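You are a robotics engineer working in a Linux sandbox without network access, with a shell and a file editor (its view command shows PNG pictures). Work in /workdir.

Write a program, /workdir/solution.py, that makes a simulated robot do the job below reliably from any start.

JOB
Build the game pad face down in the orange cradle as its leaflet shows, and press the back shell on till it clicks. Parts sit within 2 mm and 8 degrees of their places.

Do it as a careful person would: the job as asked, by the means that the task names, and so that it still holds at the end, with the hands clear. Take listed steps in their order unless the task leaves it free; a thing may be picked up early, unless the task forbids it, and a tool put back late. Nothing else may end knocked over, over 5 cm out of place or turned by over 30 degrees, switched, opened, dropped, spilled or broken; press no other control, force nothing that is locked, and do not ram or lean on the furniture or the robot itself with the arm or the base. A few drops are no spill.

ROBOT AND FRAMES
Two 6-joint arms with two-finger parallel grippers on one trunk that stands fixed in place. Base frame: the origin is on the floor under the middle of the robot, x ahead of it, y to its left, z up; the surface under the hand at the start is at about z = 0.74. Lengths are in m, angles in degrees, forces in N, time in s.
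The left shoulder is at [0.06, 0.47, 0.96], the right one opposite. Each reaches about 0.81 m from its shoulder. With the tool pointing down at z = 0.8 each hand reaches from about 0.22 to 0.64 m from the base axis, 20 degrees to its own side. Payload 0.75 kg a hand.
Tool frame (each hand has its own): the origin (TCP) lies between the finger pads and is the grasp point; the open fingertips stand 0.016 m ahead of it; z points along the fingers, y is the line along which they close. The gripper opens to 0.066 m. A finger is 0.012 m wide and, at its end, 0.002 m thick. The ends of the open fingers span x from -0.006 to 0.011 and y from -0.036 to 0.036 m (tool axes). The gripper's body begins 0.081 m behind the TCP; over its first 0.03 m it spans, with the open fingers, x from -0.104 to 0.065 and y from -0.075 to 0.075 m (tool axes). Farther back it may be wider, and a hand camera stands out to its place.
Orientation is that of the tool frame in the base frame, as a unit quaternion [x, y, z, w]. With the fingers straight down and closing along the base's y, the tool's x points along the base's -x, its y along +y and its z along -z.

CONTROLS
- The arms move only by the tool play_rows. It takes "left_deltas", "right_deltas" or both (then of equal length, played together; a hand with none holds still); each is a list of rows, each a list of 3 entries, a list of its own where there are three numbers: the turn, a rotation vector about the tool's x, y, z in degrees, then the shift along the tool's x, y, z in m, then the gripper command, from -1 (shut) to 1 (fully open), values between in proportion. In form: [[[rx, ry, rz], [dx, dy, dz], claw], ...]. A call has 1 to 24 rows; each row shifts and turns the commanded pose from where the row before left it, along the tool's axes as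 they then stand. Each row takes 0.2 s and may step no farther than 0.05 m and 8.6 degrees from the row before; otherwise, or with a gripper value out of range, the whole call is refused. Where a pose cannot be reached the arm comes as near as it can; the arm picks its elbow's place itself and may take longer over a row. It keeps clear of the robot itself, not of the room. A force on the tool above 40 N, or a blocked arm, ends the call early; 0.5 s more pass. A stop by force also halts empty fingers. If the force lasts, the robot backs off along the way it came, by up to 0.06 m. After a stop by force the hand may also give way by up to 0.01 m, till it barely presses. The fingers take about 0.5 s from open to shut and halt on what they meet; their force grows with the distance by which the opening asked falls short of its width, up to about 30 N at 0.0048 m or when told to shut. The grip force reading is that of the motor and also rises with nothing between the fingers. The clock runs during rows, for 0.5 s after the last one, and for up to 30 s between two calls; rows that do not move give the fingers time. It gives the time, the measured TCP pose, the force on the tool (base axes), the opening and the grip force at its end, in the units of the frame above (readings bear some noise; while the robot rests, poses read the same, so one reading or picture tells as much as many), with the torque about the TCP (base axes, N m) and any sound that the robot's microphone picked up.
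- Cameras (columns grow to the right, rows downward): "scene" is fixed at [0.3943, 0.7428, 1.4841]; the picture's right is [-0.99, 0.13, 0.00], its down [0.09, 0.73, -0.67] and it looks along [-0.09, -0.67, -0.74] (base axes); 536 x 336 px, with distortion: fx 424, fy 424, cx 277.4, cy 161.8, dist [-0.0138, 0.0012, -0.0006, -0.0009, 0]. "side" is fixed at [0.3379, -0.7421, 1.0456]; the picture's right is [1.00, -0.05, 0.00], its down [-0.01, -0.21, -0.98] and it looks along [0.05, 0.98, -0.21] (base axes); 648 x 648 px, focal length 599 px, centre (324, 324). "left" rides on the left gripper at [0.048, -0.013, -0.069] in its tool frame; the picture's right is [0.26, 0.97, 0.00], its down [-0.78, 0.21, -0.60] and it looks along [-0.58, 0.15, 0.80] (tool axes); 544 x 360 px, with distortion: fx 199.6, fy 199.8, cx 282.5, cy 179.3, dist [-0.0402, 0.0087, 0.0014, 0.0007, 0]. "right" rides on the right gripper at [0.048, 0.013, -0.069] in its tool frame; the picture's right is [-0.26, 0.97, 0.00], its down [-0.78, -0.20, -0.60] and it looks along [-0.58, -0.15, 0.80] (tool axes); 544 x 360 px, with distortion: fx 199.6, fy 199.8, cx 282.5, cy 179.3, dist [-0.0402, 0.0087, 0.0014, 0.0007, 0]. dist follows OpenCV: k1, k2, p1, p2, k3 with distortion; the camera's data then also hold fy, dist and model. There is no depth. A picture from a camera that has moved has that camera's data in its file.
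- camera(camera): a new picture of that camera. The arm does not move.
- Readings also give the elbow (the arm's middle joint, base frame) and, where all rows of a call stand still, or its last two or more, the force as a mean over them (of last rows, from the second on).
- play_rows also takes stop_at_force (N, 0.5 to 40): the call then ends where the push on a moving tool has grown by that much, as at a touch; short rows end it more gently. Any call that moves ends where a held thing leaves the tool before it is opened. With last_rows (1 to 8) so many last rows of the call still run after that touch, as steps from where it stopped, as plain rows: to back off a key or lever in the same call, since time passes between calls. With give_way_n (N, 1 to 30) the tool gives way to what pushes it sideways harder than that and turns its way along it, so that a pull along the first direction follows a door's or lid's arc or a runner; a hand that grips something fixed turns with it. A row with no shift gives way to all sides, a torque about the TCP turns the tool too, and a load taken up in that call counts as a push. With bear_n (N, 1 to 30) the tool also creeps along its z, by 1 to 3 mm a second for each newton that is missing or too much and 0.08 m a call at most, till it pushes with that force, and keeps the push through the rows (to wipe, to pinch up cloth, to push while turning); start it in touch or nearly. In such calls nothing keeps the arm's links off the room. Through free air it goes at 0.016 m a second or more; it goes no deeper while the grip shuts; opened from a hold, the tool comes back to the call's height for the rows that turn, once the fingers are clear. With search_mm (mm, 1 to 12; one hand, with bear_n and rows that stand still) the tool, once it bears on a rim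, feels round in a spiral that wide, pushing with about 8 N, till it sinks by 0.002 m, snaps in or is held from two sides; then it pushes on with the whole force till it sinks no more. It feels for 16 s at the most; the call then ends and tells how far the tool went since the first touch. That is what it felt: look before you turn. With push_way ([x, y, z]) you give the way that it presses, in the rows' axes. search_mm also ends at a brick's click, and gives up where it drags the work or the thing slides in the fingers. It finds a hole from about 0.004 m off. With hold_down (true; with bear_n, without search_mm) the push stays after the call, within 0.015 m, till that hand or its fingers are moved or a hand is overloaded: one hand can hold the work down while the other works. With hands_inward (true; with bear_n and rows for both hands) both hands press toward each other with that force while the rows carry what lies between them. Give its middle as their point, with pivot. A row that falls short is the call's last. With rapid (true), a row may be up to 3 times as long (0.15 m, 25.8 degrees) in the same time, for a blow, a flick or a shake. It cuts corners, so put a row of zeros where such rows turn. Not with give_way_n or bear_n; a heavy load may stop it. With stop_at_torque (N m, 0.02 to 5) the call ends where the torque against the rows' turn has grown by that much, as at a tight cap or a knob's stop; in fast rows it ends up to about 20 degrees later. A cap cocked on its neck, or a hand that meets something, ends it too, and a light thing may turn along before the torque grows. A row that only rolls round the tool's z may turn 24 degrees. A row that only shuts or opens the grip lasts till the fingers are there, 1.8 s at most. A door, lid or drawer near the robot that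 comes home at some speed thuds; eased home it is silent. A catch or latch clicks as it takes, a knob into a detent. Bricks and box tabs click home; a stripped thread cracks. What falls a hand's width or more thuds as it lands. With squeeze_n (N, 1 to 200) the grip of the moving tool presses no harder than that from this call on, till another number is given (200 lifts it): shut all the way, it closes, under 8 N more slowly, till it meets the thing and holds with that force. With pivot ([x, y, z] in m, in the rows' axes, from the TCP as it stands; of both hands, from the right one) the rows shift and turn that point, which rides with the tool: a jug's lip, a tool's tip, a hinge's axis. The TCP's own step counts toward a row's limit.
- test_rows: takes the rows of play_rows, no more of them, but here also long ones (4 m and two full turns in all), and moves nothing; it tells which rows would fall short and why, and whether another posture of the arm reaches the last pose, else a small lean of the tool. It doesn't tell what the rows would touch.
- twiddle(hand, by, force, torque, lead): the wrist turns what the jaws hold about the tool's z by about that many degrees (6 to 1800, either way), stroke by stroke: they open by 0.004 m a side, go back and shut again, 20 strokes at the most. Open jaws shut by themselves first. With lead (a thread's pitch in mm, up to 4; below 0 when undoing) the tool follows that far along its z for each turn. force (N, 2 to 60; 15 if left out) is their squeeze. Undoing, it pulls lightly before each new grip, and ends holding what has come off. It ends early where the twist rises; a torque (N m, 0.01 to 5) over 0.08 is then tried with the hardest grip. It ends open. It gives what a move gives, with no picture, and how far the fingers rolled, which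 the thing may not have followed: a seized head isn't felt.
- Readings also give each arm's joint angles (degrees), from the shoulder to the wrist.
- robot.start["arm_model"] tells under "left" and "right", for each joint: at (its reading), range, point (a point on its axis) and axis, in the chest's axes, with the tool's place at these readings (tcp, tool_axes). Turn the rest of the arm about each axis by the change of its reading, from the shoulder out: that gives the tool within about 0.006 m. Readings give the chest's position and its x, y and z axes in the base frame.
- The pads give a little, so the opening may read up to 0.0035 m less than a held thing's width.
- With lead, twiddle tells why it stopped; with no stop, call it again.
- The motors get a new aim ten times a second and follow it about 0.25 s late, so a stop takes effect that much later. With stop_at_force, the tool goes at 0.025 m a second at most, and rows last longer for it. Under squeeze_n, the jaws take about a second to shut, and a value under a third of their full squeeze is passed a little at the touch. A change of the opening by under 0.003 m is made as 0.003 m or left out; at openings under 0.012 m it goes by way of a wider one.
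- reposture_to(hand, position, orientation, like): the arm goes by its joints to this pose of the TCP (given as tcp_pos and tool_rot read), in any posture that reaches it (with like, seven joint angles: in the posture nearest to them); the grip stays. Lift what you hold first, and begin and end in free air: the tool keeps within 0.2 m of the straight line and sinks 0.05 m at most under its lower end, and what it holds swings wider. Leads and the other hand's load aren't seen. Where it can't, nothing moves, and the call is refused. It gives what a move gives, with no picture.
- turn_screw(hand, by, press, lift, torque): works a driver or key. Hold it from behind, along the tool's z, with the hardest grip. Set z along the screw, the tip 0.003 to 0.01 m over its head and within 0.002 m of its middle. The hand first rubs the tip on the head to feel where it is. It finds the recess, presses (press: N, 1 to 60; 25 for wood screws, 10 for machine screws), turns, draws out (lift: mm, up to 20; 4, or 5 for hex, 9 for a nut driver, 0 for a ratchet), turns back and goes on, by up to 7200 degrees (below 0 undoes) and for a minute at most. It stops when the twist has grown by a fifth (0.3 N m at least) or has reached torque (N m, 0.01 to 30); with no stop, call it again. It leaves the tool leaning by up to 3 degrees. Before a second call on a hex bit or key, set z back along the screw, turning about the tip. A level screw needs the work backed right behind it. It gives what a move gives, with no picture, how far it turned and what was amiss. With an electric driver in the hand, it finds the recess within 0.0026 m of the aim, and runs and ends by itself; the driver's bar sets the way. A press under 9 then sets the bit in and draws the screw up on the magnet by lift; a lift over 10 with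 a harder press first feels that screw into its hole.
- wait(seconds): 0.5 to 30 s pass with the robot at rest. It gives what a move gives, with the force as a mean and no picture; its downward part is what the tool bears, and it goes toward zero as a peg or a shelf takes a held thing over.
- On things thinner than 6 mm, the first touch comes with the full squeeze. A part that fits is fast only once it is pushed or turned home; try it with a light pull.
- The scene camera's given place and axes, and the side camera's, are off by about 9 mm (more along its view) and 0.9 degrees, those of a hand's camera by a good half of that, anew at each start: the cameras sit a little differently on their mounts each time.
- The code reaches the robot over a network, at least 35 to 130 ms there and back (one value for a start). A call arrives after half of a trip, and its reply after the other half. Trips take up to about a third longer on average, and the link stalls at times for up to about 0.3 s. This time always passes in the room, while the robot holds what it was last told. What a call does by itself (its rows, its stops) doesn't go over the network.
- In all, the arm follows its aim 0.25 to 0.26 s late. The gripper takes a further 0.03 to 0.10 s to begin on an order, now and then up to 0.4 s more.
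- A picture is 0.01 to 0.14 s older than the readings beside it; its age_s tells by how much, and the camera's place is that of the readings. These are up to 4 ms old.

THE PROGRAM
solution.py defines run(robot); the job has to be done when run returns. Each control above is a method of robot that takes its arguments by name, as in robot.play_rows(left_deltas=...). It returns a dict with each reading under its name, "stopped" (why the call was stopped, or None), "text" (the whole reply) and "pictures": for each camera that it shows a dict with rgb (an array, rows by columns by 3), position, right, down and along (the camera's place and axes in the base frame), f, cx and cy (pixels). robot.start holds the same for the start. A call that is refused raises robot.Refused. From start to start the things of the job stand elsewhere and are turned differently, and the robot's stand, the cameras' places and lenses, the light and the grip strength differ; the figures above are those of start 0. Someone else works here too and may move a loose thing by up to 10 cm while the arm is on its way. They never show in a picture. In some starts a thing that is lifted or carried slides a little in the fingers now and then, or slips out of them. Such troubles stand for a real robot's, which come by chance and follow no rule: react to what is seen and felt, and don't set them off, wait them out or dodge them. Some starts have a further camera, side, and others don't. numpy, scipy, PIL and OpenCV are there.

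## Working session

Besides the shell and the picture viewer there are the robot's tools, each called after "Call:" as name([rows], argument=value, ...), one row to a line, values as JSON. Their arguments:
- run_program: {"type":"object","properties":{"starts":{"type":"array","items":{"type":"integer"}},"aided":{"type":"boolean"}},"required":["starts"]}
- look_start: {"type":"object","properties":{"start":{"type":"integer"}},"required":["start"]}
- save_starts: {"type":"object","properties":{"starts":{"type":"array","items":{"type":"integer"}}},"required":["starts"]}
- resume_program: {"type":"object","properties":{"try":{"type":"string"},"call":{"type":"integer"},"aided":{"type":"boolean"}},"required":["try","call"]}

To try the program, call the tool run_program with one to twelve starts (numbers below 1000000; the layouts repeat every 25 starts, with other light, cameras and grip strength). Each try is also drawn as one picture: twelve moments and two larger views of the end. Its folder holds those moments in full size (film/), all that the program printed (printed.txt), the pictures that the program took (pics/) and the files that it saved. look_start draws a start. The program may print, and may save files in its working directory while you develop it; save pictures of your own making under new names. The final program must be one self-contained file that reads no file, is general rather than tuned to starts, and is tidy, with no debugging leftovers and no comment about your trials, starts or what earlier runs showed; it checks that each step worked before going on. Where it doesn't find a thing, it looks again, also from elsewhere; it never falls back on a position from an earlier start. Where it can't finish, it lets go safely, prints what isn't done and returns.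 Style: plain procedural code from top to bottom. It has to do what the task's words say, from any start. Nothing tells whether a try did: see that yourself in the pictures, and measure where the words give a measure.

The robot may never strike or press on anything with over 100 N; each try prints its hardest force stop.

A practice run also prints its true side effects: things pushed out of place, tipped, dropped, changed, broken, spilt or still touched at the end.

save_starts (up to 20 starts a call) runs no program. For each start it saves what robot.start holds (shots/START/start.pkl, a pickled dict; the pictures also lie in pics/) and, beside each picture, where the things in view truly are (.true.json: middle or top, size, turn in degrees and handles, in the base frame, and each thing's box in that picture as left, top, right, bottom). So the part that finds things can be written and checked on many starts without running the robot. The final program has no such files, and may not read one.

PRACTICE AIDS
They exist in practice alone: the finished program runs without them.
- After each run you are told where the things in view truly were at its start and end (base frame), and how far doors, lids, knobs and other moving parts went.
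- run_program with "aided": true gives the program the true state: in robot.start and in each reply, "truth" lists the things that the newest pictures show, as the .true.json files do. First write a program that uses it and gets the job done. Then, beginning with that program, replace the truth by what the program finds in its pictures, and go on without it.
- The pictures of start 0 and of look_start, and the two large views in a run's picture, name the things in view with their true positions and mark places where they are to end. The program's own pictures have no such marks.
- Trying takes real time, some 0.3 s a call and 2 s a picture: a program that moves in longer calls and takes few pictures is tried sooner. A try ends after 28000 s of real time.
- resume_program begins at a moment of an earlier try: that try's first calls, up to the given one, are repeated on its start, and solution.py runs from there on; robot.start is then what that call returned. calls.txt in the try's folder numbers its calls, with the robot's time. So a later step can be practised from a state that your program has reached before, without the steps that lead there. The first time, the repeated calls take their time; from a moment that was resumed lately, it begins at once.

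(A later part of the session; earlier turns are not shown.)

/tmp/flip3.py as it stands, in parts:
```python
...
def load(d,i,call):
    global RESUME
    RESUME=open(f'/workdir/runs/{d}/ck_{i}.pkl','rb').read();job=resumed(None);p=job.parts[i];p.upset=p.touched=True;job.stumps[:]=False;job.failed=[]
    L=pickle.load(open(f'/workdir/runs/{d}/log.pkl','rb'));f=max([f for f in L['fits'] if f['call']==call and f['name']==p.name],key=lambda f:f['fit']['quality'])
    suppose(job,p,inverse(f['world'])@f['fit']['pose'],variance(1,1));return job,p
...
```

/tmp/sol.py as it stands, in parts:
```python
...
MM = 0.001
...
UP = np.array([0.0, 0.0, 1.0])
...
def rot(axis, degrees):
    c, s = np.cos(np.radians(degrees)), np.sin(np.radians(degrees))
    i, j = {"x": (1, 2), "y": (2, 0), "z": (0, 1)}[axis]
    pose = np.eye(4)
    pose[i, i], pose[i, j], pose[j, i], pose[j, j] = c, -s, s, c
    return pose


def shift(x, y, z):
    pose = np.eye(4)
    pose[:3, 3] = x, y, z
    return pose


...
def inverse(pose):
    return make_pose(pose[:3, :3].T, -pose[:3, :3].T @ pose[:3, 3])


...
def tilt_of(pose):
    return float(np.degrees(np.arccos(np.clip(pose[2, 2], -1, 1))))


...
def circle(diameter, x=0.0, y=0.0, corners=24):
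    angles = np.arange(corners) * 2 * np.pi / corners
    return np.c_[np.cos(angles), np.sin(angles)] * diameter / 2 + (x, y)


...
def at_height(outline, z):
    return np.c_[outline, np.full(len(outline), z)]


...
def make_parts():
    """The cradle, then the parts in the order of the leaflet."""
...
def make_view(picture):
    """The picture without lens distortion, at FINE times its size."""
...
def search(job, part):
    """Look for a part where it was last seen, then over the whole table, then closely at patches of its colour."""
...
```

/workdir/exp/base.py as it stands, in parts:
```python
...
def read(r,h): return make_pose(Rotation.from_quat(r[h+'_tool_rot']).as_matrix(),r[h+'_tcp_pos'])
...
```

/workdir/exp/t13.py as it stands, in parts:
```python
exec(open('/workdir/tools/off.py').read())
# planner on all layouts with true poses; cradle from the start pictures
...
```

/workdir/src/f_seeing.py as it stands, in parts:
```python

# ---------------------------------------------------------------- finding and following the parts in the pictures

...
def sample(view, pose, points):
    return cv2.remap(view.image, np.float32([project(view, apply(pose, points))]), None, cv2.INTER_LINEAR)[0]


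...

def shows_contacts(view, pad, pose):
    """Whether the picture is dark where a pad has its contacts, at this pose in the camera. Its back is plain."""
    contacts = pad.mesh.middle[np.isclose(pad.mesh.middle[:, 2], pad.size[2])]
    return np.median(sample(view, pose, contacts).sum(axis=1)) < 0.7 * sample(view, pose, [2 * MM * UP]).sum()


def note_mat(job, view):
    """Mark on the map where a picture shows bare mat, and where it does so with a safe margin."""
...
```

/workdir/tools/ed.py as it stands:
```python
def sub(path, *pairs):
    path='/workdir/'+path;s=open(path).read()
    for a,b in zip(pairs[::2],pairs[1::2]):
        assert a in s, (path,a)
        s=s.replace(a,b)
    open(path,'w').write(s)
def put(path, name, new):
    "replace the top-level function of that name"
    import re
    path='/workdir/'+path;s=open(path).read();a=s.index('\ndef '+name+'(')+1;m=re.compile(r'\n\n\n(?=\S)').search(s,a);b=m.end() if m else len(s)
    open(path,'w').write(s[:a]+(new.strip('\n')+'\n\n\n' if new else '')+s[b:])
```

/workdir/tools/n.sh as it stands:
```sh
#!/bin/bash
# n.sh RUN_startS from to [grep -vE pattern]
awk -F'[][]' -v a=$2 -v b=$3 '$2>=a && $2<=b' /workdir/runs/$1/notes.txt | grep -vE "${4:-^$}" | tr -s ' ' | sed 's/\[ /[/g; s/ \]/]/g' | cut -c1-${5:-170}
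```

Call:
run_program(starts=[406,410,416,417,418,419,420,421,422,423], aided=true)

```text
start 406: the program ran to its end; ended at 493 s after 342 calls; force stops 0; side effects: none; picture: runs/038_start406/film.png
truly, at the start (base frame, m): front shell middle [0.535, 0.232, 0.752], turned 21.0 degrees; direction key middle [0.468, 0.078, 0.747], turned -91.0 degrees; pad button middle [0.383, -0.275, 0.747], turned 61.0 degrees; pad button middle [0.54, -0.142, 0.747], turned 48.0 degrees; pad button middle [0.578, -0.097, 0.747], turned 46.0 degrees; pad button middle [0.225, -0.093, 0.747], turned 88.0 degrees; menu key middle [0.224, 0.028, 0.747], turned -74.0 degrees; menu key middle [0.537, -0.003, 0.747], turned -136.0 degrees; direction contact pad middle [0.369, 0.004, 0.742], turned -74.0 degrees; button contact pad middle [0.297, 0.027, 0.748], turned -95.0 degrees; menu contact pad middle [0.254, -0.037, 0.747], turned -100.0 degrees; pad circuit board middle [0.274, -0.167, 0.753], turned -89.0 degrees; back shell middle [0.362, -0.127, 0.748], turned -76.0 degrees; clock oscillator middle [0.415, -0.375, 0.751], turned -90.0 degrees; program chip middle [0.47, -0.375, 0.749], turned -90.0 degrees; relay middle [0.415, -0.44, 0.758], turned -90.0 degrees
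truly, at the end (base frame, m): front shell middle [0.463, -0.065, 0.763], turned -90.0 degrees; direction key middle [0.468, 0.078, 0.747], turned -91.0 degrees; pad button middle [0.383, -0.275, 0.747], turned 61.0 degrees; pad button middle [0.614, -0.118, 0.748], turned 52.0 degrees; pad button middle [0.578, -0.097, 0.747], turned 46.0 degrees; pad button middle [0.225, -0.093, 0.747], turned 88.0 degrees; menu key middle [0.224, 0.028, 0.747], turned -74.0 degrees; menu key middle [0.537, -0.003, 0.747], turned -136.0 degrees; direction contact pad middle [0.463, -0.11, 0.765], turned 90.0 degrees; button contact pad middle [0.463, -0.02, 0.765], turned -90.0 degrees; menu contact pad middle [0.458, -0.065, 0.764], turned -90.0 degrees; pad circuit board middle [0.463, -0.065, 0.772], turned -90.0 degrees; back shell middle [0.463, -0.065, 0.774], turned -90.0 degrees; relay middle [0.415, -0.44, 0.758], turned -90.0 degrees; clock oscillator middle [0.415, -0.375, 0.751], turned -90.0 degrees; contact cleaner can middle [0.283, 0.615, 0.792], turned -90.0 degrees
The game pad is built and its back shell has clicked home.

start 410: the program ran to its end; ended at 553 s after 372 calls; force stops 0; side effects: none; picture: runs/038_start410/film.png
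truly, at the start (base frame, m): front shell middle [0.365, 0.12, 0.752], turned -84.0 degrees; direction key middle [0.503, 0.241, 0.747], turned 47.0 degrees; pad button middle [0.547, -0.167, 0.747], turned 11.0 degrees; pad button middle [0.473, 0.186, 0.747], turned 175.0 degrees; pad button middle [0.538, -0.095, 0.747], turned -76.0 degrees; pad button middle [0.499, -0.12, 0.747], turned -124.0 degrees; menu key middle [0.56, 0.156, 0.747], turned -169.0 degrees; menu key middle [0.403, 0.353, 0.747], turned 153.0 degrees; direction contact pad middle [0.336, 0.258, 0.742], turned -112.0 degrees; button contact pad middle [0.286, 0.165, 0.742], turned -85.0 degrees; menu contact pad middle [0.255, 0.057, 0.747], turned -93.0 degrees; pad circuit board middle [0.248, -0.063, 0.751], turned -88.0 degrees; back shell middle [0.358, -0.09, 0.748], turned 84.0 degrees; clock oscillator middle [0.415, -0.275, 0.751], turned -90.0 degrees; program chip middle [0.47, -0.275, 0.749], turned -90.0 degrees; relay middle [0.415, -0.34, 0.758], turned -90.0 degrees
truly, at the end (base frame, m): front shell middle [0.463, 0.035, 0.763], turned -90.0 degrees; direction key middle [0.503, 0.241, 0.747], turned 47.0 degrees; pad button middle [0.547, -0.167, 0.747], turned 11.0 degrees; pad button middle [0.473, 0.186, 0.747], turned 175.0 degrees; pad button middle [0.538, -0.095, 0.747], turned -76.0 degrees; pad button middle [0.499, -0.12, 0.747], turned -124.0 degrees; menu key middle [0.56, 0.156, 0.747], turned -169.0 degrees; menu key middle [0.403, 0.353, 0.747], turned 153.0 degrees; direction contact pad middle [0.463, -0.01, 0.765], turned 90.0 degrees; button contact pad middle [0.463, 0.08, 0.765], turned 90.0 degrees; menu contact pad middle [0.457, 0.035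, 0.764], turned -90.0 degrees; pad circuit board middle [0.462, 0.035, 0.772], turned -90.0 degrees; back shell middle [0.463, 0.035, 0.774], turned 90.0 degrees; memory module middle [0.36, -0.435, 0.757], turned -90.0 degrees; memory module middle [0.415, -0.435, 0.757], turned -90.0 degrees; relay middle [0.415, -0.34, 0.758], turned -90.0 degrees
The game pad is built and its back shell has clicked home.

start 416: the program ran to its end; ended at 467 s after 337 calls; force stops 0; side effects: none; picture: runs/038_start416/film.png
truly, at the start (base frame, m): front shell middle [0.417, 0.173, 0.752], turned 143.0 degrees; direction key middle [0.617, -0.079, 0.747], turned -121.0 degrees; pad button middle [0.591, -0.246, 0.747], turned 166.0 degrees; pad button middle [0.619, -0.162, 0.747], turned -44.0 degrees; pad button middle [0.284, -0.094, 0.747], turned -12.0 degrees; pad button middle [0.446, -0.3, 0.747], turned -87.0 degrees; menu key middle [0.427, -0.075, 0.747], turned -25.0 degrees; menu key middle [0.515, -0.243, 0.747], turned 105.0 degrees; direction contact pad middle [0.411, 0.026, 0.742], turned -101.0 degrees; button contact pad middle [0.331, -0.026, 0.75], turned -95.0 degrees; menu contact pad middle [0.323, -0.095, 0.75], turned -90.0 degrees; pad circuit board middle [0.317, -0.265, 0.753], turned -88.0 degrees; back shell middle [0.393, -0.209, 0.748], turned -90.0 degrees; clock oscillator middle [0.465, -0.425, 0.751], turned -90.0 degrees; program chip middle [0.52, -0.425, 0.749], turned -90.0 degrees; relay middle [0.465, -0.49, 0.758], turned -90.0 degrees
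truly, at the end (base frame, m): front shell middle [0.513, -0.115, 0.763], turned -90.0 degrees; direction key middle [0.617, -0.079, 0.747], turned -121.0 degrees; pad button middle [0.591, -0.246, 0.747], turned 166.0 degrees; pad button middle [0.619, -0.162, 0.747], turned -44.0 degrees; pad button middle [0.284, -0.094, 0.747], turned -12.0 degrees; pad button middle [0.446, -0.3, 0.747], turned -87.0 degrees; menu key middle [0.343, 0.109, 0.744], turned -17.0 degrees; menu key middle [0.515, -0.243, 0.747], turned 105.0 degrees; direction contact pad middle [0.513, -0.161, 0.765], turned 90.0 degrees; button contact pad middle [0.513, -0.071, 0.765], turned -90.0 degrees; menu contact pad middle [0.507, -0.115, 0.764], turned -90.0 degrees; pad circuit board middle [0.512, -0.115, 0.772], turned -90.0 degrees; back shell middle [0.513, -0.115, 0.774], turned 90.0 degrees; contact cleaner can middle [0.333, 0.565, 0.792], turned -90.0 degrees; clock oscillator middle [0.465, -0.425, 0.751], turned -90.0 degrees; relay middle [0.465, -0.49, 0.758], turned -90.0 degrees
The game pad is built and its back shell has clicked home.

start 417: the program ran to its end; ended at 394 s after 265 calls; force stops 0; side effects: none; picture: runs/038_start417/film.png
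truly, at the start (base frame, m): front shell middle [0.345, 0.008, 0.752], turned 88.0 degrees; direction key middle [0.415, 0.051, 0.747], turned -64.0 degrees; pad button middle [0.554, 0.041, 0.747], turned 30.0 degrees; pad button middle [0.555, 0.004, 0.747], turned 176.0 degrees; pad button middle [0.261, -0.288, 0.747], turned 32.0 degrees; pad button middle [0.57, -0.041, 0.747], turned -125.0 degrees; menu key middle [0.47, 0.153, 0.747], turned 139.0 degrees; menu key middle [0.414, -0.083, 0.747], turned -144.0 degrees; direction contact pad middle [0.363, 0.147, 0.742], turned -88.0 degrees; button contact pad middle [0.271, 0.01, 0.749], turned -90.0 degrees; menu contact pad middle [0.35, -0.128, 0.742], turned -106.0 degrees; pad circuit board middle [0.26, -0.181, 0.753], turned -89.0 degrees; back shell middle [0.406, -0.232, 0.748], turned -150.0 degrees; clock oscillator middle [0.415, -0.375, 0.751], turned -90.0 degrees; program chip middle [0.47, -0.375, 0.749], turned -90.0 degrees; relay middle [0.415, -0.44, 0.758], turned -90.0 degrees
truly, at the end (base frame, m): front shell middle [0.463, -0.065, 0.763], turned -90.0 degrees; direction key middle [0.415, 0.051, 0.747], turned -64.0 degrees; pad button middle [0.554, 0.041, 0.747], turned 30.0 degrees; pad button middle [0.555, 0.004, 0.747], turned 176.0 degrees; pad button middle [0.261, -0.288, 0.747], turned 32.0 degrees; pad button middle [0.57, -0.041, 0.747], turned -125.0 degrees; menu key middle [0.47, 0.153, 0.747], turned 139.0 degrees; menu key middle [0.409, -0.083, 0.747], turned -143.0 degrees; direction contact pad middle [0.463, -0.111, 0.765], turned -90.0 degrees; button contact pad middle [0.463, -0.02, 0.765], turned -90.0 degrees; menu contact pad middle [0.457,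 -0.065, 0.764], turned -91.0 degrees; pad circuit board middle [0.462, -0.065, 0.772], turned -90.0 degrees; back shell middle [0.463, -0.065, 0.774], turned 90.0 degrees; relay middle [0.415, -0.44, 0.758], turned -90.0 degrees; memory module middle [0.36, -0.535, 0.757], turned -90.0 degrees; clock oscillator middle [0.415, -0.375, 0.751], turned -90.0 degrees
The game pad is built and its back shell has clicked home.

start 418: the program ran to its end; ended at 510 s after 328 calls; force stops 0; side effects: none; picture: runs/038_start418/film.png
truly, at the start (base frame, m): front shell middle [0.46, 0.216, 0.752], turned -118.0 degrees; direction key middle [0.583, 0.049, 0.747], turned -19.0 degrees; pad button middle [0.292, 0.0, 0.747], turned -74.0 degrees; pad button middle [0.609, -0.053, 0.747], turned 175.0 degrees; pad button middle [0.463, -0.205, 0.747], turned 166.0 degrees; pad button middle [0.497, -0.177, 0.747], turned 17.0 degrees; menu key middle [0.577, 0.161, 0.747], turned 21.0 degrees; menu key middle [0.52, -0.138, 0.747], turned -74.0 degrees; direction contact pad middle [0.321, 0.145, 0.742], turned -115.0 degrees; button contact pad middle [0.339, 0.061, 0.742], turned -74.0 degrees; menu contact pad middle [0.25, 0.087, 0.747], turned -110.0 degrees; pad circuit board middle [0.279, -0.114, 0.753], turned -101.0 degrees; back shell middle [0.375, -0.11, 0.748], turned -81.0 degrees; pink cloth middle [0.466, 0.433, 0.759], its own corners [[0.438, 0.394, 0.741], [0.393, 0.465, 0.76], [0.396, 0.407, 0.757], [0.597, 0.369, 0.757]], 23% lying open; clock oscillator middle [0.415, -0.325, 0.751], turned -90.0 degrees; leaflet middle [0.738, 0.035, 0.873], turned -90.0 degrees
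truly, at the end (base frame, m): front shell middle [0.463, -0.015, 0.763], turned -90.0 degrees; direction key middle [0.583, 0.049, 0.747], turned -19.0 degrees; pad button middle [0.292, 0.0, 0.747], turned -74.0 degrees; pad button middle [0.609, -0.053, 0.747], turned 175.0 degrees; pad button middle [0.463, -0.205, 0.747], turned 166.0 degrees; pad button middle [0.497, -0.177, 0.747], turned 17.0 degrees; menu key middle [0.577, 0.161, 0.747], turned 21.0 degrees; menu key middle [0.52, -0.138, 0.747], turned -74.0 degrees; direction contact pad middle [0.463, -0.06, 0.765], turned -90.0 degrees; button contact pad middle [0.463, 0.03, 0.765], turned 90.0 degrees; menu contact pad middle [0.457, -0.015, 0.764], turned -90.0 degrees; pad circuit board middle [0.462, -0.015, 0.772], turned -90.0 degrees; back shell middle [0.463, -0.015, 0.774], turned 90.0 degrees; memory module middle [0.36, -0.485, 0.757], turned -90.0 degrees; relay middle [0.415, -0.39, 0.758], turned -90.0 degrees; memory module middle [0.415, -0.485, 0.757], turned -90.0 degrees
The game pad is built and its back shell has clicked home.

start 419: the program ran to its end; ended at 455 s after 306 calls; force stops 0; side effects: none; picture: runs/038_start419/film.png
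truly, at the start (base frame, m): front shell middle [0.444, 0.005, 0.752], turned 45.0 degrees; direction key middle [0.54, 0.189, 0.747], turned -56.0 degrees; pad button middle [0.613, -0.128, 0.747], turned 52.0 degrees; pad button middle [0.53, -0.306, 0.747], turned 89.0 degrees; pad button middle [0.416, -0.142, 0.747], turned 2.0 degrees; pad button middle [0.487, -0.268, 0.747], turned -3.0 degrees; menu key middle [0.297, -0.008, 0.747], turned -2.0 degrees; menu key middle [0.582, -0.212, 0.747], turned 69.0 degrees; direction contact pad middle [0.375, 0.141, 0.742], turned -78.0 degrees; button contact pad middle [0.305, 0.034, 0.749], turned -94.0 degrees; menu contact pad middle [0.366, -0.111, 0.742], turned -96.0 degrees; pad circuit board middle [0.302, -0.21, 0.752], turned -94.0 degrees; back shell middle [0.406, -0.253, 0.748], turned -95.0 degrees; clock oscillator middle [0.465, -0.425, 0.751], turned -90.0 degrees; relay middle [0.465, -0.49, 0.758], turned -90.0 degrees; program chip middle [0.52, -0.425, 0.749], turned -90.0 degrees
truly, at the end (base frame, m): front shell middle [0.513, -0.115, 0.763], turned -90.0 degrees; direction key middle [0.54, 0.189, 0.747], turned -56.0 degrees; pad button middle [0.613, -0.128, 0.747], turned 52.0 degrees; pad button middle [0.53, -0.306, 0.747], turned 89.0 degrees; pad button middle [0.416, -0.142, 0.747], turned 2.0 degrees; pad button middle [0.487, -0.268, 0.747], turned -3.0 degrees; menu key middle [0.297, -0.008, 0.747], turned -2.0 degrees; menu key middle [0.582, -0.212, 0.747], turned 69.0 degrees; direction contact pad middle [0.513, -0.16, 0.765], turned 90.0 degrees; button contact pad middle [0.512, -0.07, 0.765], turned -90.0 degrees; menu contact pad middle [0.508, -0.116, 0.764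], turned -89.0 degrees; pad circuit board middle [0.512, -0.115, 0.772], turned -90.0 degrees; back shell middle [0.513, -0.115, 0.774], turned 90.0 degrees; contact cleaner can middle [0.333, 0.565, 0.792], turned -90.0 degrees; clock oscillator middle [0.465, -0.425, 0.751], turned -90.0 degrees; relay middle [0.465, -0.49, 0.758], turned -90.0 degrees
The game pad is built and its back shell has clicked home.

start 420: the program ran to its end; ended at 509 s after 334 calls; force stops 0; side effects: none; picture: runs/038_start420/film.png
truly, at the start (base frame, m): front shell middle [0.405, 0.075, 0.752], turned -82.0 degrees; direction key middle [0.609, -0.013, 0.747], turned 116.0 degrees; pad button middle [0.36, -0.17, 0.747], turned 151.0 degrees; pad button middle [0.588, -0.166, 0.747], turned -76.0 degrees; pad button middle [0.59, 0.146, 0.747], turned 145.0 degrees; pad button middle [0.561, -0.215, 0.747], turned -72.0 degrees; menu key middle [0.61, 0.186, 0.747], turned -107.0 degrees; menu key middle [0.427, 0.274, 0.747], turned -78.0 degrees; direction contact pad middle [0.401, 0.22, 0.742], turned -65.0 degrees; button contact pad middle [0.299, 0.077, 0.748], turned -93.0 degrees; menu contact pad middle [0.33, 0.019, 0.749], turned -99.0 degrees; pad circuit board middle [0.298, -0.14, 0.751], turned -98.0 degrees; back shell middle [0.413, -0.12, 0.748], turned -90.0 degrees; clock oscillator middle [0.465, -0.325, 0.751], turned -90.0 degrees; pink cloth middle [0.516, 0.433, 0.759], its own corners [[0.488, 0.394, 0.741], [0.443, 0.465, 0.76], [0.446, 0.407, 0.757], [0.647, 0.369, 0.757]], 23% lying open
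truly, at the end (base frame, m): front shell middle [0.513, -0.015, 0.763], turned -90.0 degrees; direction key middle [0.609, -0.013, 0.747], turned 116.0 degrees; pad button middle [0.36, -0.17, 0.747], turned 151.0 degrees; pad button middle [0.588, -0.166, 0.747], turned -76.0 degrees; pad button middle [0.59, 0.146, 0.747], turned 145.0 degrees; pad button middle [0.561, -0.215, 0.747], turned -72.0 degrees; menu key middle [0.61, 0.186, 0.747], turned -107.0 degrees; menu key middle [0.427, 0.274, 0.747], turned -78.0 degrees; direction contact pad middle [0.513, -0.06, 0.765], turned -90.0 degrees; button contact pad middle [0.513, 0.03, 0.765], turned -91.0 degrees; menu contact pad middle [0.508, -0.015, 0.764], turned -90.0 degrees; pad circuit board middle [0.513, -0.015, 0.772], turned -90.0 degrees; back shell middle [0.513, -0.015, 0.774], turned -90.0 degrees; memory module middle [0.41, -0.485, 0.757], turned -90.0 degrees; relay middle [0.465, -0.39, 0.758], turned -90.0 degrees; memory module middle [0.465, -0.485, 0.757], turned -90.0 degrees
The game pad is built and its back shell has clicked home.

start 421: the program ran to its end; ended at 478 s after 320 calls; force stops 0; side effects: none; picture: runs/038_start421/film.png
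truly, at the start (base frame, m): front shell middle [0.486, 0.17, 0.752], turned -78.0 degrees; direction key middle [0.428, 0.013, 0.747], turned -172.0 degrees; pad button middle [0.602, -0.042, 0.747], turned -136.0 degrees; pad button middle [0.277, -0.065, 0.747], turned 64.0 degrees; pad button middle [0.633, -0.091, 0.747], turned 153.0 degrees; pad button middle [0.277, -0.147, 0.747], turned -44.0 degrees; menu key middle [0.407, -0.048, 0.747], turned -76.0 degrees; menu key middle [0.622, -0.128, 0.747], turned -49.0 degrees; direction contact pad middle [0.36, 0.152, 0.742], turned -68.0 degrees; button contact pad middle [0.33, 0.034, 0.75], turned -127.0 degrees; menu contact pad middle [0.332, -0.044, 0.75], turned -106.0 degrees; pad circuit board middle [0.323, -0.18, 0.753], turned -90.0 degrees; back shell middle [0.423, -0.174, 0.748], turned -68.0 degrees; clock oscillator middle [0.465, -0.375, 0.751], turned -90.0 degrees; program chip middle [0.52, -0.375, 0.749], turned -90.0 degrees; relay middle [0.465, -0.44, 0.758], turned -90.0 degrees
truly, at the end (base frame, m): front shell middle [0.513, -0.065, 0.763], turned -90.0 degrees; direction key middle [0.428, 0.014, 0.747], turned -169.0 degrees; pad button middle [0.602, -0.042, 0.747], turned -136.0 degrees; pad button middle [0.277, -0.065, 0.747], turned 64.0 degrees; pad button middle [0.633, -0.091, 0.747], turned 153.0 degrees; pad button middle [0.277, -0.147, 0.747], turned -44.0 degrees; menu key middle [0.407, -0.048, 0.747], turned -76.0 degrees; menu key middle [0.622, -0.128, 0.747], turned -49.0 degrees; direction contact pad middle [0.513, -0.11, 0.765], turned -91.0 degrees; button contact pad middle [0.513, -0.02, 0.765], turned -90.0 degrees; menu contact pad middle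 [0.508, -0.065, 0.764], turned -90.0 degrees; pad circuit board middle [0.513, -0.065, 0.772], turned -90.0 degrees; back shell middle [0.513, -0.065, 0.774], turned 90.0 degrees; memory module middle [0.41, -0.535, 0.757], turned -90.0 degrees; contact cleaner can middle [0.333, 0.615, 0.792], turned -90.0 degrees; relay middle [0.465, -0.44, 0.758], turned -90.0 degrees
The game pad is built and its back shell has clicked home.

start 422: the program ran to its end; ended at 362 s after 264 calls; force stops 0; side effects: none; picture: runs/038_start422/film.png
truly, at the start (base frame, m): front shell middle [0.371, -0.034, 0.752], turned -98.0 degrees; direction key middle [0.464, 0.058, 0.747], turned -103.0 degrees; pad button middle [0.468, -0.273, 0.747], turned -151.0 degrees; pad button middle [0.228, -0.323, 0.747], turned -176.0 degrees; pad button middle [0.535, -0.094, 0.747], turned 85.0 degrees; pad button middle [0.532, -0.322, 0.747], turned -76.0 degrees; menu key middle [0.418, 0.137, 0.747], turned -118.0 degrees; menu key middle [0.461, 0.176, 0.747], turned -10.0 degrees; direction contact pad middle [0.326, 0.108, 0.742], turned -61.0 degrees; button contact pad middle [0.287, -0.002, 0.748], turned -81.0 degrees; menu contact pad middle [0.25, -0.092, 0.746], turned -100.0 degrees; pad circuit board middle [0.248, -0.216, 0.751], turned -85.0 degrees; back shell middle [0.346, -0.247, 0.748], turned -87.0 degrees; clock oscillator middle [0.415, -0.425, 0.751], turned -90.0 degrees; relay middle [0.415, -0.49, 0.758], turned -90.0 degrees; program chip middle [0.47, -0.425, 0.749], turned -90.0 degrees
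truly, at the end (base frame, m): front shell middle [0.463, -0.115, 0.763], turned -90.0 degrees; direction key middle [0.464, 0.058, 0.747], turned -103.0 degrees; pad button middle [0.468, -0.273, 0.747], turned -151.0 degrees; pad button middle [0.228, -0.323, 0.747], turned -176.0 degrees; pad button middle [0.535, -0.094, 0.747], turned 85.0 degrees; pad button middle [0.532, -0.322, 0.747], turned -76.0 degrees; menu key middle [0.418, 0.137, 0.747], turned -118.0 degrees; menu key middle [0.461, 0.176, 0.747], turned -10.0 degrees; direction contact pad middle [0.463, -0.161, 0.765], turned -90.0 degrees; button contact pad middle [0.463, -0.071, 0.765], turned 90.0 degrees; menu contact pad middle [0.457, -0.115, 0.764], turned -91.0 degrees; pad circuit board middle [0.462, -0.115, 0.772], turned -90.0 degrees; back shell middle [0.463, -0.115, 0.774], turned -90.0 degrees; contact cleaner can middle [0.283, 0.565, 0.792], turned -90.0 degrees; clock oscillator middle [0.415, -0.425, 0.751], turned -90.0 degrees; relay middle [0.415, -0.49, 0.758], turned -90.0 degrees
The game pad is built and its back shell has clicked home.

start 423: the program ran to its end; ended at 451 s after 306 calls; force stops 0; side effects: none; picture: runs/038_start423/film.png
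truly, at the start (base frame, m): front shell middle [0.464, 0.294, 0.752], turned -13.0 degrees; direction key middle [0.302, 0.226, 0.747], turned 103.0 degrees; pad button middle [0.49, -0.217, 0.747], turned -141.0 degrees; pad button middle [0.577, -0.032, 0.747], turned 84.0 degrees; pad button middle [0.516, -0.122, 0.747], turned -94.0 degrees; pad button middle [0.587, 0.107, 0.747], turned 174.0 degrees; menu key middle [0.548, 0.11, 0.747], turned -7.0 degrees; menu key middle [0.348, 0.041, 0.747], turned -114.0 degrees; direction contact pad middle [0.366, 0.201, 0.742], turned -110.0 degrees; button contact pad middle [0.349, 0.093, 0.747], turned -89.0 degrees; menu contact pad middle [0.311, -0.011, 0.748], turned -104.0 degrees; pad circuit board middle [0.314, -0.155, 0.753], turned -93.0 degrees; back shell middle [0.41, -0.045, 0.748], turned -90.0 degrees; clock oscillator middle [0.465, -0.325, 0.751], turned -90.0 degrees; program chip middle [0.52, -0.325, 0.749], turned -90.0 degrees; pink cloth middle [0.516, 0.433, 0.759], its own corners [[0.488, 0.394, 0.741], [0.443, 0.465, 0.76], [0.446, 0.407, 0.757], [0.647, 0.369, 0.757]], 23% lying open
truly, at the end (base frame, m): front shell middle [0.513, -0.015, 0.763], turned -90.0 degrees; direction key middle [0.302, 0.226, 0.747], turned 103.0 degrees; pad button middle [0.49, -0.217, 0.747], turned -141.0 degrees; pad button middle [0.577, -0.032, 0.747], turned 84.0 degrees; pad button middle [0.516, -0.122, 0.747], turned -94.0 degrees; pad button middle [0.587, 0.107, 0.747], turned 174.0 degrees; menu key middle [0.451, 0.127, 0.747], turned -10.0 degrees; menu key middle [0.348, 0.041, 0.747], turned -114.0 degrees; direction contact pad middle [0.513, -0.06, 0.765], turned -90.0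 degrees; button contact pad middle [0.513, 0.03, 0.765], turned -90.0 degrees; menu contact pad middle [0.507, -0.015, 0.764], turned -90.0 degrees; pad circuit board middle [0.513, -0.016, 0.772], turned -90.0 degrees; back shell middle [0.513, -0.015, 0.774], turned -90.0 degrees; memory module middle [0.41, -0.485, 0.757], turned -90.0 degrees; relay middle [0.465, -0.39, 0.758], turned -90.0 degrees; memory module middle [0.465, -0.485, 0.757], turned -90.0 degrees
The game pad is built and its back shell has clicked home.
```

```bash
cd /workdir && python tools/dropsum.py 038 | grep -v "/[0-4] c g \(shell\)\?OK *\(OK\)\?$" | cut -c1-230; echo; python tools/dropsum.py 038 | grep " t1[0-9][0-9] \|D p\| M \| F[0-9]" | cut -c1-230;  python tools/dropsum.py 038 | wc -l; python - <<'E'
import pickle,numpy as np
L=pickle.load(open('/workdir/runs/038_start416/log.pkl','rb'));last=None
for i,(n,k,r) in enumerate(L['calls']):
    if isinstance(r,str): continue
    for t in r.get('truth',[]):
        if t['name']=='menu key' and t['centre'][1]>-.2:
            c=np.round(t['centre'],3)
            if last is None or np.abs(c-last).max()>.003: print(i+1,n,c,t['tilt'])
            last=c
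E
grep "FORCED\|=====" runs/038_start416/notes.txt | cut -c1-80
```

```text
start406 298 back shell  TRUE [397, -69, 757] y85 t18 pw58.0g8t18/0 c g no OK
start418 56 menu contact pad  TRUE [322, 41, 745] y-65 t11 pw36.0g8t10/1 c g no OK
start418 110 direction contact pad  TRUE [362, 126, 742] y-71 t0 pw38.0g8t0/5 c g OK OK
start421 92 menu contact pad  TRUE [440, -59, 742] y-96 t0 pw36.0g8t0/0 c g no OK
start421 203 button contact pad  TRUE [433, -9, 754] y-28 t24 pw38.0g8t25/5 c g OK

start410 128 direction contact pad  TRUE [453, 126, 762] y154 t43 pw38.0g8t15/4 M pw38.0g8t43/3 c g OK no pw26.0g8t8/1 c g OK
start418 167 button contact pad  TRUE [421, 120, 742] y-90 t180 pw38.0g8t180/9 c D pw38.0g8t0/1 c g OK
start419 116 direction contact pad  TRUE [379, 135, 742] y-74 t0 pw46.0g8t0/4 c D pw38.0g8t0/0 c g OK
start420 115 direction contact pad  TRUE [395, 158, 742] y-40 t0 pw46.0g8t0/5 c D pw38.0g8t0/1 c g OK
start420 285 back shell  TRUE [427, -90, 748] y-89 t0 pw58.0g8t5/1 M pw58.0g8t0/1 c g OK
start421 26 front shell  TRUE [474, 157, 752] y-94 t0 pw58.0g8t0/5 c D pw58.0g8t0/2 c g shellOK
48
1 reposture_to [ 0.427 -0.075  0.747] 0
255 play_rows [0.343 0.109 0.744] 80
[16] ===== front shell t 31.40
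[58] ===== menu contact pad t 84.90
[71] FORCED DROP menu contact pad [ 495.49 -113.32  785.05]
[108] ===== direction contact pad t 153.40
[121] FORCED DROP direction contact pad [ 486.66 -111.59  786.87]
[193] ===== button contact pad t 265.90
[205] FORCED DROP button contact pad [488.85 -68.01 790.25]
[245] ===== circuit board t 344.30
[255] FORCED DROP circuit board [ 466.32 -111.52  802.41]
[290] ===== back shell t 398.40
[299] FORCED DROP back shell [ 437.17 -141.9   782.19]
```

```bash
cd /workdir && rm -rf exp/src038 && cp -r src exp/src038; python tools/sum.py 035 | grep "44[459]" | cut -c1-520; bash tools/n.sh 035_start445 340 402 "nudge\|track\|recog\|lower\|rub\|TEXT" 150 | sed 's/contact pad//' | head -30
```

```text
035_start444 otwp firkey@46:cgrrr seckey@76:csgrrrrrsgrrrrrgrrrrrgrrrrrD<moved147>cDcDcg dir@209:cDcgrrr ora@261:cgrrrrrgr whi@327:<moved329>cg pur@353:cgrrr menpad@383:cgrrr dirpad@413:cDcg butpad@463:cgr cir@492:cgr bac@520:csgpp(snap)p | [551] real 931.93 cpu 69.91
035_start445 otwp seckey@71:cDcg dir@117:cDcgrrrrrgrrrrrgrrrrrgrrrrr ora@205:cDcgr pur@308:cgrrr menpad@338:csgr<no364><no366><no370><no372>cg<no400>cssgrr dirpad@445:<moved447>cDcg butpad@496:cgrr bac@551:cgp(snap)p | [583] real 1022.52 cpu 74.48
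035_start449 otwp firkey@41:cDcg seckey@85:cDcgr dir@134:cDcgr tea@203:cg<no232> pur@260:cDcgr<no316>cDcgr menpad@369:cgrrrr dirpad@398:cgrrr bac@481:cg<no504>pp(snap)p | [516] real 846.64 cpu 65.34
[340] recognise menu  s0.79 q0.40 n169 t0.00 d0.16 [3.88 -0.18 -0.19 3.63 -1.28 1.87]
[340] recognise menu  s0.80 q0.40 n172 t0.00 d0.16 [1.81 -0.51 -6.94 3.79 -1.76 2.17]
[340] recognise menu  s0.82 q0.40 n170 t0.00 d0.16 [5.68 -0.01 6.59 3.97 -0.94 1.96]
[340] recognise menu  s0.69 q0.38 n146 t0.00 d0.16 [-0.01 0.89 -0.37 -2.01 0.41 1.16]
[340] recognise menu  s0.79 q0.40 n169 t0.00 d0.16 [3.88 -0.18 -0.19 3.63 -1.28 1.87]
[340] plan menu  right w26.0 g8 c0.0 lean 27 tilt 17 cost 1.93 spot None q [61. 46. 76. 1. 46. -21.]
[343] track menu  s0.70 q0.45 n182 t0.00 d0.14 [-0.14 -0.76 0.45 1.77 -0.24 1.38]
[343] plan menu  right w26.0 g8 c0.0 lean 27 tilt 17 cost 1.78 spot None q [61. 46. 76. 1. 47. -21.]
[344] nudge [-0.21 4.04 -1.62 0.14 -2.14 -0.27] miss [0.06 -1.02 -0.71]
[345] track menu  s0.65 q0.38 n194 t0.00 d0.12 [-0.52 -0.19 0.18 1.86 -0.55 0.59]
[346] nudge [0.02 1.72 -1.03 0.21 -0.53 -0.11] miss [-0.98 -0.64 -1.13]
[347] nudge [0.03 0. -0.25 -0.29 0.15 0.32] miss [1.56 2.37 2.21]
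[348] nudge [0.01 0.01 0.42 0.04 0.03 -0.17] miss [0.43 -0.45 -0.44]
[349] closed 24.60 of 26.00 force 8.70 [-0.6, 0.0, 1.0]
[350] nudge [0. -1.32 -0.06 -0.03 1.37 0.04] miss [-0.47 -0.74 0.17]
[351] track front shell s0.91 q0.52 n435 t0.01 d0.24 [-0.03 0.05 -0.18 0.08 0.37 -0.51]
[351] track menu  s0.44 q0.28 n104 t0.00 d0.11 [-0.97 2.27 0.95 -1.25 -0.1 1.26]
[351] SLIPPED? TRUE [327, 22, 761] y-99 t19
[351] track menu  s0.48 q0.28 n109 t0.00 d0.11 [-0.59 2.87 0.41 -2.33 -0.06 0.6]
[353] track front shell s0.81 q0.47 n769 t0.01 d0.13 [0.06 0. 0.19 -0.23 -0.36 -0.11]
[353] track menu  s0.91 q0.52 n212 t0.00 d0.11 [-1.44 -1.4 -0.18 -2.03 -0.26 1.79]
[354] nudge [-0.16 0.05 3.59 1.52 -4.66 -2.9] miss [0.09 0.09 0.32]
[355] track front shell s0.70 q0.37 n707 t0.01 d0.12 [-0.04 -0.22 -0.01 0.06 -0.04 0.04]
[355] track menu  s0.83 q0.46 n188 t0.00 d0.11 [-0.62 -0.04 -0.24 -0.61 0.13 -0.23]
[356] nudge [0.12 0.17 0.51 -0.15 -0.93 -0.33] miss [0.12 -0.67 -0.7]
[356] at gate [0.1 -0.11 -0.12 0.66 0.12 6.89] TRUE [509, -14, 770] y-90 t1
[357] nudge [-0. 0.64 -0.27 0.34 -0.24 -0.41] miss [0.35 -0.56 2.02]
[357] lower [0.02 0.14 -0.09 0.56 0.35 4.14] [-6.8, -6.2, 4.7]
[358] rub [-0.12 -0.28 -0.31 2.08 -1.03 2.69] [4.9, 3.3, -2.1]
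[359] nudge [0.02 0.77 -0.84 0.32 -0.03 -0.49] miss [0.4 -0.36 1.74]
```

```bash
cd /workdir && export OMP_NUM_THREADS=1 OPENBLAS_NUM_THREADS=1; grep "RESULT menu\|REVIEW" runs/035_start445/notes.txt | cut -c1-150; grep "RESULT.*False" -A1 runs/035_start449/notes.txt | grep RESULT | cut -c1-150; python tools/see.py 035_start445 v/a.png 4 330 340:menu_c:r 340:menu_c 364:menu_c:r 364:menu_c 366:menu_c:r 366:menu_c 400:menu_c:r 400:menu_c
```

```text
[338] REVIEW True []
[364] RESULT menu contact pad False [ 5.08  0.69 -0.31 -0.08  0.58  2.31] TRUE [510, -15, 767] y-90 t7
[366] RESULT menu contact pad False [ 5.25  0.54 -0.15 -0.06  0.31  1.97] TRUE [510, -15, 767] y-90 t7
[368] REVIEW False ['white button']
[396] REVIEW True ['white button', 'purple button']
[445] REVIEW True []
[494] REVIEW True ['white button']
[527] REVIEW True []
[232] RESULT teal button False [-0.52  0.46  0.09  0.09  0.09  6.1 ] TRUE [523, -30, 755] y-98 t0
[504] RESULT back shell False [ 2.76 -0.18  0.03  0.04  0.4   3.2 ] TRUE [513, -65, 775] y90 t0
```

View /workdir/v/a.png

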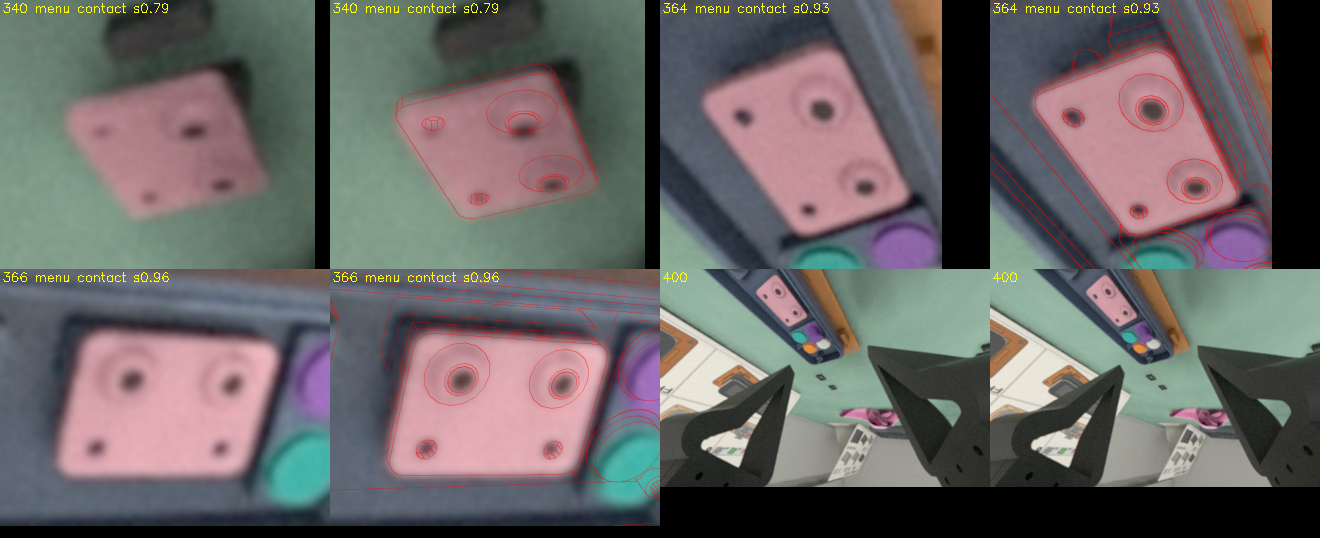

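```bash
cd /workdir && export OMP_NUM_THREADS=1 OPENBLAS_NUM_THREADS=1; python - <<'E'
exec(open('tools/ed.py').read())
put('src/f_seeing.py','shows_contacts','''
def shows_contacts(view, pad, pose):
    """Whether the picture is dark where a pad has its contacts, at this pose in the camera. Its back is plain."""
    contacts, near = pad.mesh.middle[np.isclose(pad.mesh.middle[:, 2], pad.size[2])], at_height(circle(3), 0) * MM
    darkest = [sample(view, pose, contact + near).sum(axis=1).min() for contact in contacts]
    return np.median(darkest) < 0.7 * sample(view, pose, [2 * MM * UP]).sum()
''')
E
cat > /tmp/pill.py <<'E'
exec(open('/workdir/tools/off.py').read())
P={p.name:p for p in make_parts()}
def ratio(view,pad,pose):
    contacts, near = pad.mesh.middle[np.isclose(pad.mesh.middle[:, 2], pad.size[2])], at_height(circle(3), 0) * MM
    darkest = [sample(view, pose, contact + near).sum(axis=1).min() for contact in contacts]
    return np.median(darkest) / (1+sample(view, pose, [2 * MM * UP]).sum())
out=[]
for f in sorted(glob.glob('/workdir/runs/03[45]_*/log.pkl')):
    L=pickle.load(open(f,'rb'));best={};N=open(f.replace('log.pkl','notes.txt')).read()
    import re
    calls={int(c) for c in re.findall(r'\[(\d+)\] (?:RESULT|REVIEW)',N)};first_board=int(re.search(r'\[(\d+)\] ===== circuit',N)[1])
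    for x in L['fits']:
        if 'contact pad' in x['name'] and x['held'] is None and x['call'] in calls and x['call']<=first_board and x['fit']['share']>.57:
            c,n=x['call'],x['name']
            pic=dict(next(iter(L['calls'][c-1][2]['pictures'].values())));pic['rgb']=cv2.imdecode(pic['rgb'],1);v=make_view(pic)
            out.append((f.split('/')[3],c,n[:6],x['fit']['share'],ratio(v,P[n],x['fit']['pose']),ratio(v,P[n],x['prior'])))
for n in ('menu c','direct','button'):
    a=np.array([o[4:] for o in out if o[2]==n and '442' not in o[0]]);print(n,len(a),np.percentile(a,[0,50,90,100],axis=0).T.round(2).tolist())
for o in out:
    if max(o[4:])>.6: print(o[:3],np.round(o[3:],2))
E
python /tmp/pill.py;  bash tools/n.sh 035_start445 359 400 "nudge\|track\|recog\|TEXT" 150 | sed 's/contact pad//' | head -30
```

```text
menu c 79 [[0.15, 0.28, 0.4, 0.45], [0.15, 0.25, 0.41, 0.47]]
direct 57 [[0.16, 0.32, 0.45, 2.78], [0.17, 0.29, 0.46, 2.32]]
button 38 [[0.14, 0.3, 0.39, 0.48], [0.15, 0.29, 0.37, 0.52]]
('035_start441', 395, 'direct') [0.98 1.36 1.26]
('035_start442', 326, 'menu c') [0.63 0.96 0.97]
('035_start442', 329, 'menu c') [0.61 0.98 0.98]
('035_start442', 379, 'menu c') [0.64 0.96 0.95]
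('035_start442', 408, 'menu c') [0.66 0.97 0.94]
('035_start443', 366, 'direct') [0.95 1.52 1.32]
('035_start449', 456, 'direct') [0.89 2.78 2.32]
[359] nudge [0.02 0.77 -0.84 0.32 -0.03 -0.49] miss [0.4 -0.36 1.74]
[359] lower [-0.16 -0.13 0.2 0.35 0.38 1.41] [-9.3, -9.9, 6.0]
[361] nudge [-0.55 -3.94 2.13 -0.49 1.85 0.47] miss [0.38 0.45 0.2]
[364] track front shell s0.68 q0.37 n728 t0.01 d0.15 [4.57 -0.41 -0.81 0.52 2.46 3.79]
[364] track menu  s0.93 q0.58 n344 t0.00 d0.14 [6.91 0.96 -0.44 0.16 2.06 3.41]
[364] RESULT menu  False [5.08 0.69 -0.31 -0.08 0.58 2.31] TRUE [510, -15, 767] y-90 t7
[366] track front shell s0.70 q0.36 n757 t0.01 d0.17 [4.57 0.02 -0.71 0.03 1.78 3.15]
[366] track menu  s0.96 q0.68 n245 t0.00 d0.16 [7.84 0.97 -0.23 0.86 0.28 4.83]
[366] RESULT menu  False [5.25 0.54 -0.15 -0.06 0.31 1.97] TRUE [510, -15, 767] y-90 t7
[368] track front shell s0.82 q0.46 n863 t0.01 d0.17 [4.69 0.09 -0.5 0.41 1.02 2.38]
[368] track first menu key none
[368] track second menu key none
[368] track direction key s0.89 q0.63 n81 t0.01 d0.17 [3.89 -0.33 1.1 0.17 -0.56 3.15]
[368] track orange button s0.92 q0.70 n35 t0.01 d0.18 [5.78 2.93 0.59 -0.7 1.59 3.73]
[368] track teal button s0.96 q0.56 n51 t0.00 d0.18 [9.03 1.63 0.78 -0.05 -0.13 3.77]
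[368] track purple button s0.93 q0.68 n38 t0.01 d0.17 [4.39 1.99 0.38 -0.27 -0.94 1.35]
[368] REVIEW False ['white button']
[370] track cradle s0.77 q0.39 n494 t0.01 d0.17 [-0.61 0.21 0.04 0.48 0.14 -1.2]
[370] track front shell s0.84 q0.46 n876 t0.01 d0.16 [5.17 0.07 -0.34 0.48 3.14 2.57]
[370] RESULT front shell False [4.87 0.06 -0.34 0.44 2.05 3.68] TRUE [515, -15, 766] y-90 t6
[372] track cradle s0.89 q0.39 n311 t0.01 d0.17 [0.21 0.33 0.04 0.16 -0.04 -0.72]
[372] track front shell s0.83 q0.49 n853 t0.01 d0.16 [6.04 -0.27 -0.5 0.32 3.51 2.91]
[372] track front shell s0.87 q0.53 n867 t0.01 d0.16 [6.21 -0.18 -0.48 0.32 3.62 -0.36]
[372] RESULT front shell False [5.78 -0.28 -0.52 0.62 2.58 3.97] TRUE [515, -15, 766] y-90 t6
[372] plan front shell right w58.0 g8 c0.3 lean 27 tilt 6 cost 1.94 spot None q [38. 54. 62. 24. 45. -67.]
[374] track front shell s0.73 q0.45 n872 t0.01 d0.16 [0.36 0.22 -0. -0.75 0.35 -0.72]
[374] plan front shell right w58.0 g8 c0.3 lean 27 tilt 6 cost 1.81 spot None q [38. 54. 62. 25. 45. -67.]
[375] nudge [0.44 1.74 -1.1 0.21 -0.78 -0.12] miss [-1.52 0.84 0.11]
[376] track front shell s0.68 q0.41 n811 t0.01 d0.15 [0.09 -0.02 -0.13 -0.11 0.25 -0.04]
[377] nudge [0.73 4.77 -4.06 0.13 -1.27 0.51] miss [-0.41 0.62 -1.13]
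```

```bash
cd /workdir && export OMP_NUM_THREADS=1 OPENBLAS_NUM_THREADS=1; python - <<'E'
exec(open('tools/ed.py').read())
put('src/f_seeing.py','shows_contacts','''
def shows_contacts(view, pad, pose):
    """Whether the picture is dark where a pad has its contacts, at this pose in the camera. Its back is plain."""
    contacts, ring = pad.mesh.middle[np.isclose(pad.mesh.middle[:, 2], pad.size[2])], at_height(circle(3), 0) * MM
    inner, outer = ([sample(view, pose, spot + size * ring).sum(axis=1) for spot in contacts] for size in (1, 4))
    return np.median(np.min(inner, axis=1)) < 0.68 * np.percentile(outer, 75)
''')
s=open('/tmp/pill.py').read()
a=s.index('    contacts, near');b=s.index('out=[]')
s=s[:a]+'''    contacts, ring = pad.mesh.middle[np.isclose(pad.mesh.middle[:, 2], pad.size[2])], at_height(circle(3), 0) * MM
    inner, outer = ([sample(view, pose, spot + size * ring).sum(axis=1) for spot in contacts] for size in (1, 4))
    return np.median(np.min(inner, axis=1)) / np.percentile(outer, 75)
'''+s[b:]+'''
D=[]
for f in sorted(glob.glob('/workdir/runs/03[678]_*/log.pkl')):
    L=pickle.load(open(f,'rb'))
    for x in L['fits']:
        if 'contact pad' in x['name'] and x['what']=='recognise' and tilt_of(inverse(x['world'])@x['fit']['pose'])>100 and x['fit']['share']>.98:
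            pic=dict(next(iter(L['calls'][x['call']-1][2]['pictures'].values())));pic['rgb']=cv2.imdecode(pic['rgb'],1);v=make_view(pic)
            D.append(ratio(v,P[x['name']],x['fit']['pose']@shift(0,0,.002)@rot('y',180)))
print(len(D),np.percentile(D,[0,10,50,100]))
'''
open('/tmp/pill.py','w').write(s)
E
python /tmp/pill.py
```

```text
menu c 79 [[0.14, 0.28, 0.39, 0.44], [0.15, 0.25, 0.4, 0.49]]
direct 57 [[0.16, 0.3, 0.39, 0.49], [0.16, 0.27, 0.39, 0.51]]
button 38 [[0.12, 0.3, 0.39, 0.44], [0.13, 0.29, 0.37, 0.49]]
('035_start442', 326, 'menu c') [0.63 0.96 0.97]
('035_start442', 329, 'menu c') [0.61 0.94 0.95]
('035_start442', 379, 'menu c') [0.64 0.93 0.93]
('035_start442', 408, 'menu c') [0.66 0.93 0.92]
84 [0.54 0.93 0.97 0.99]
```

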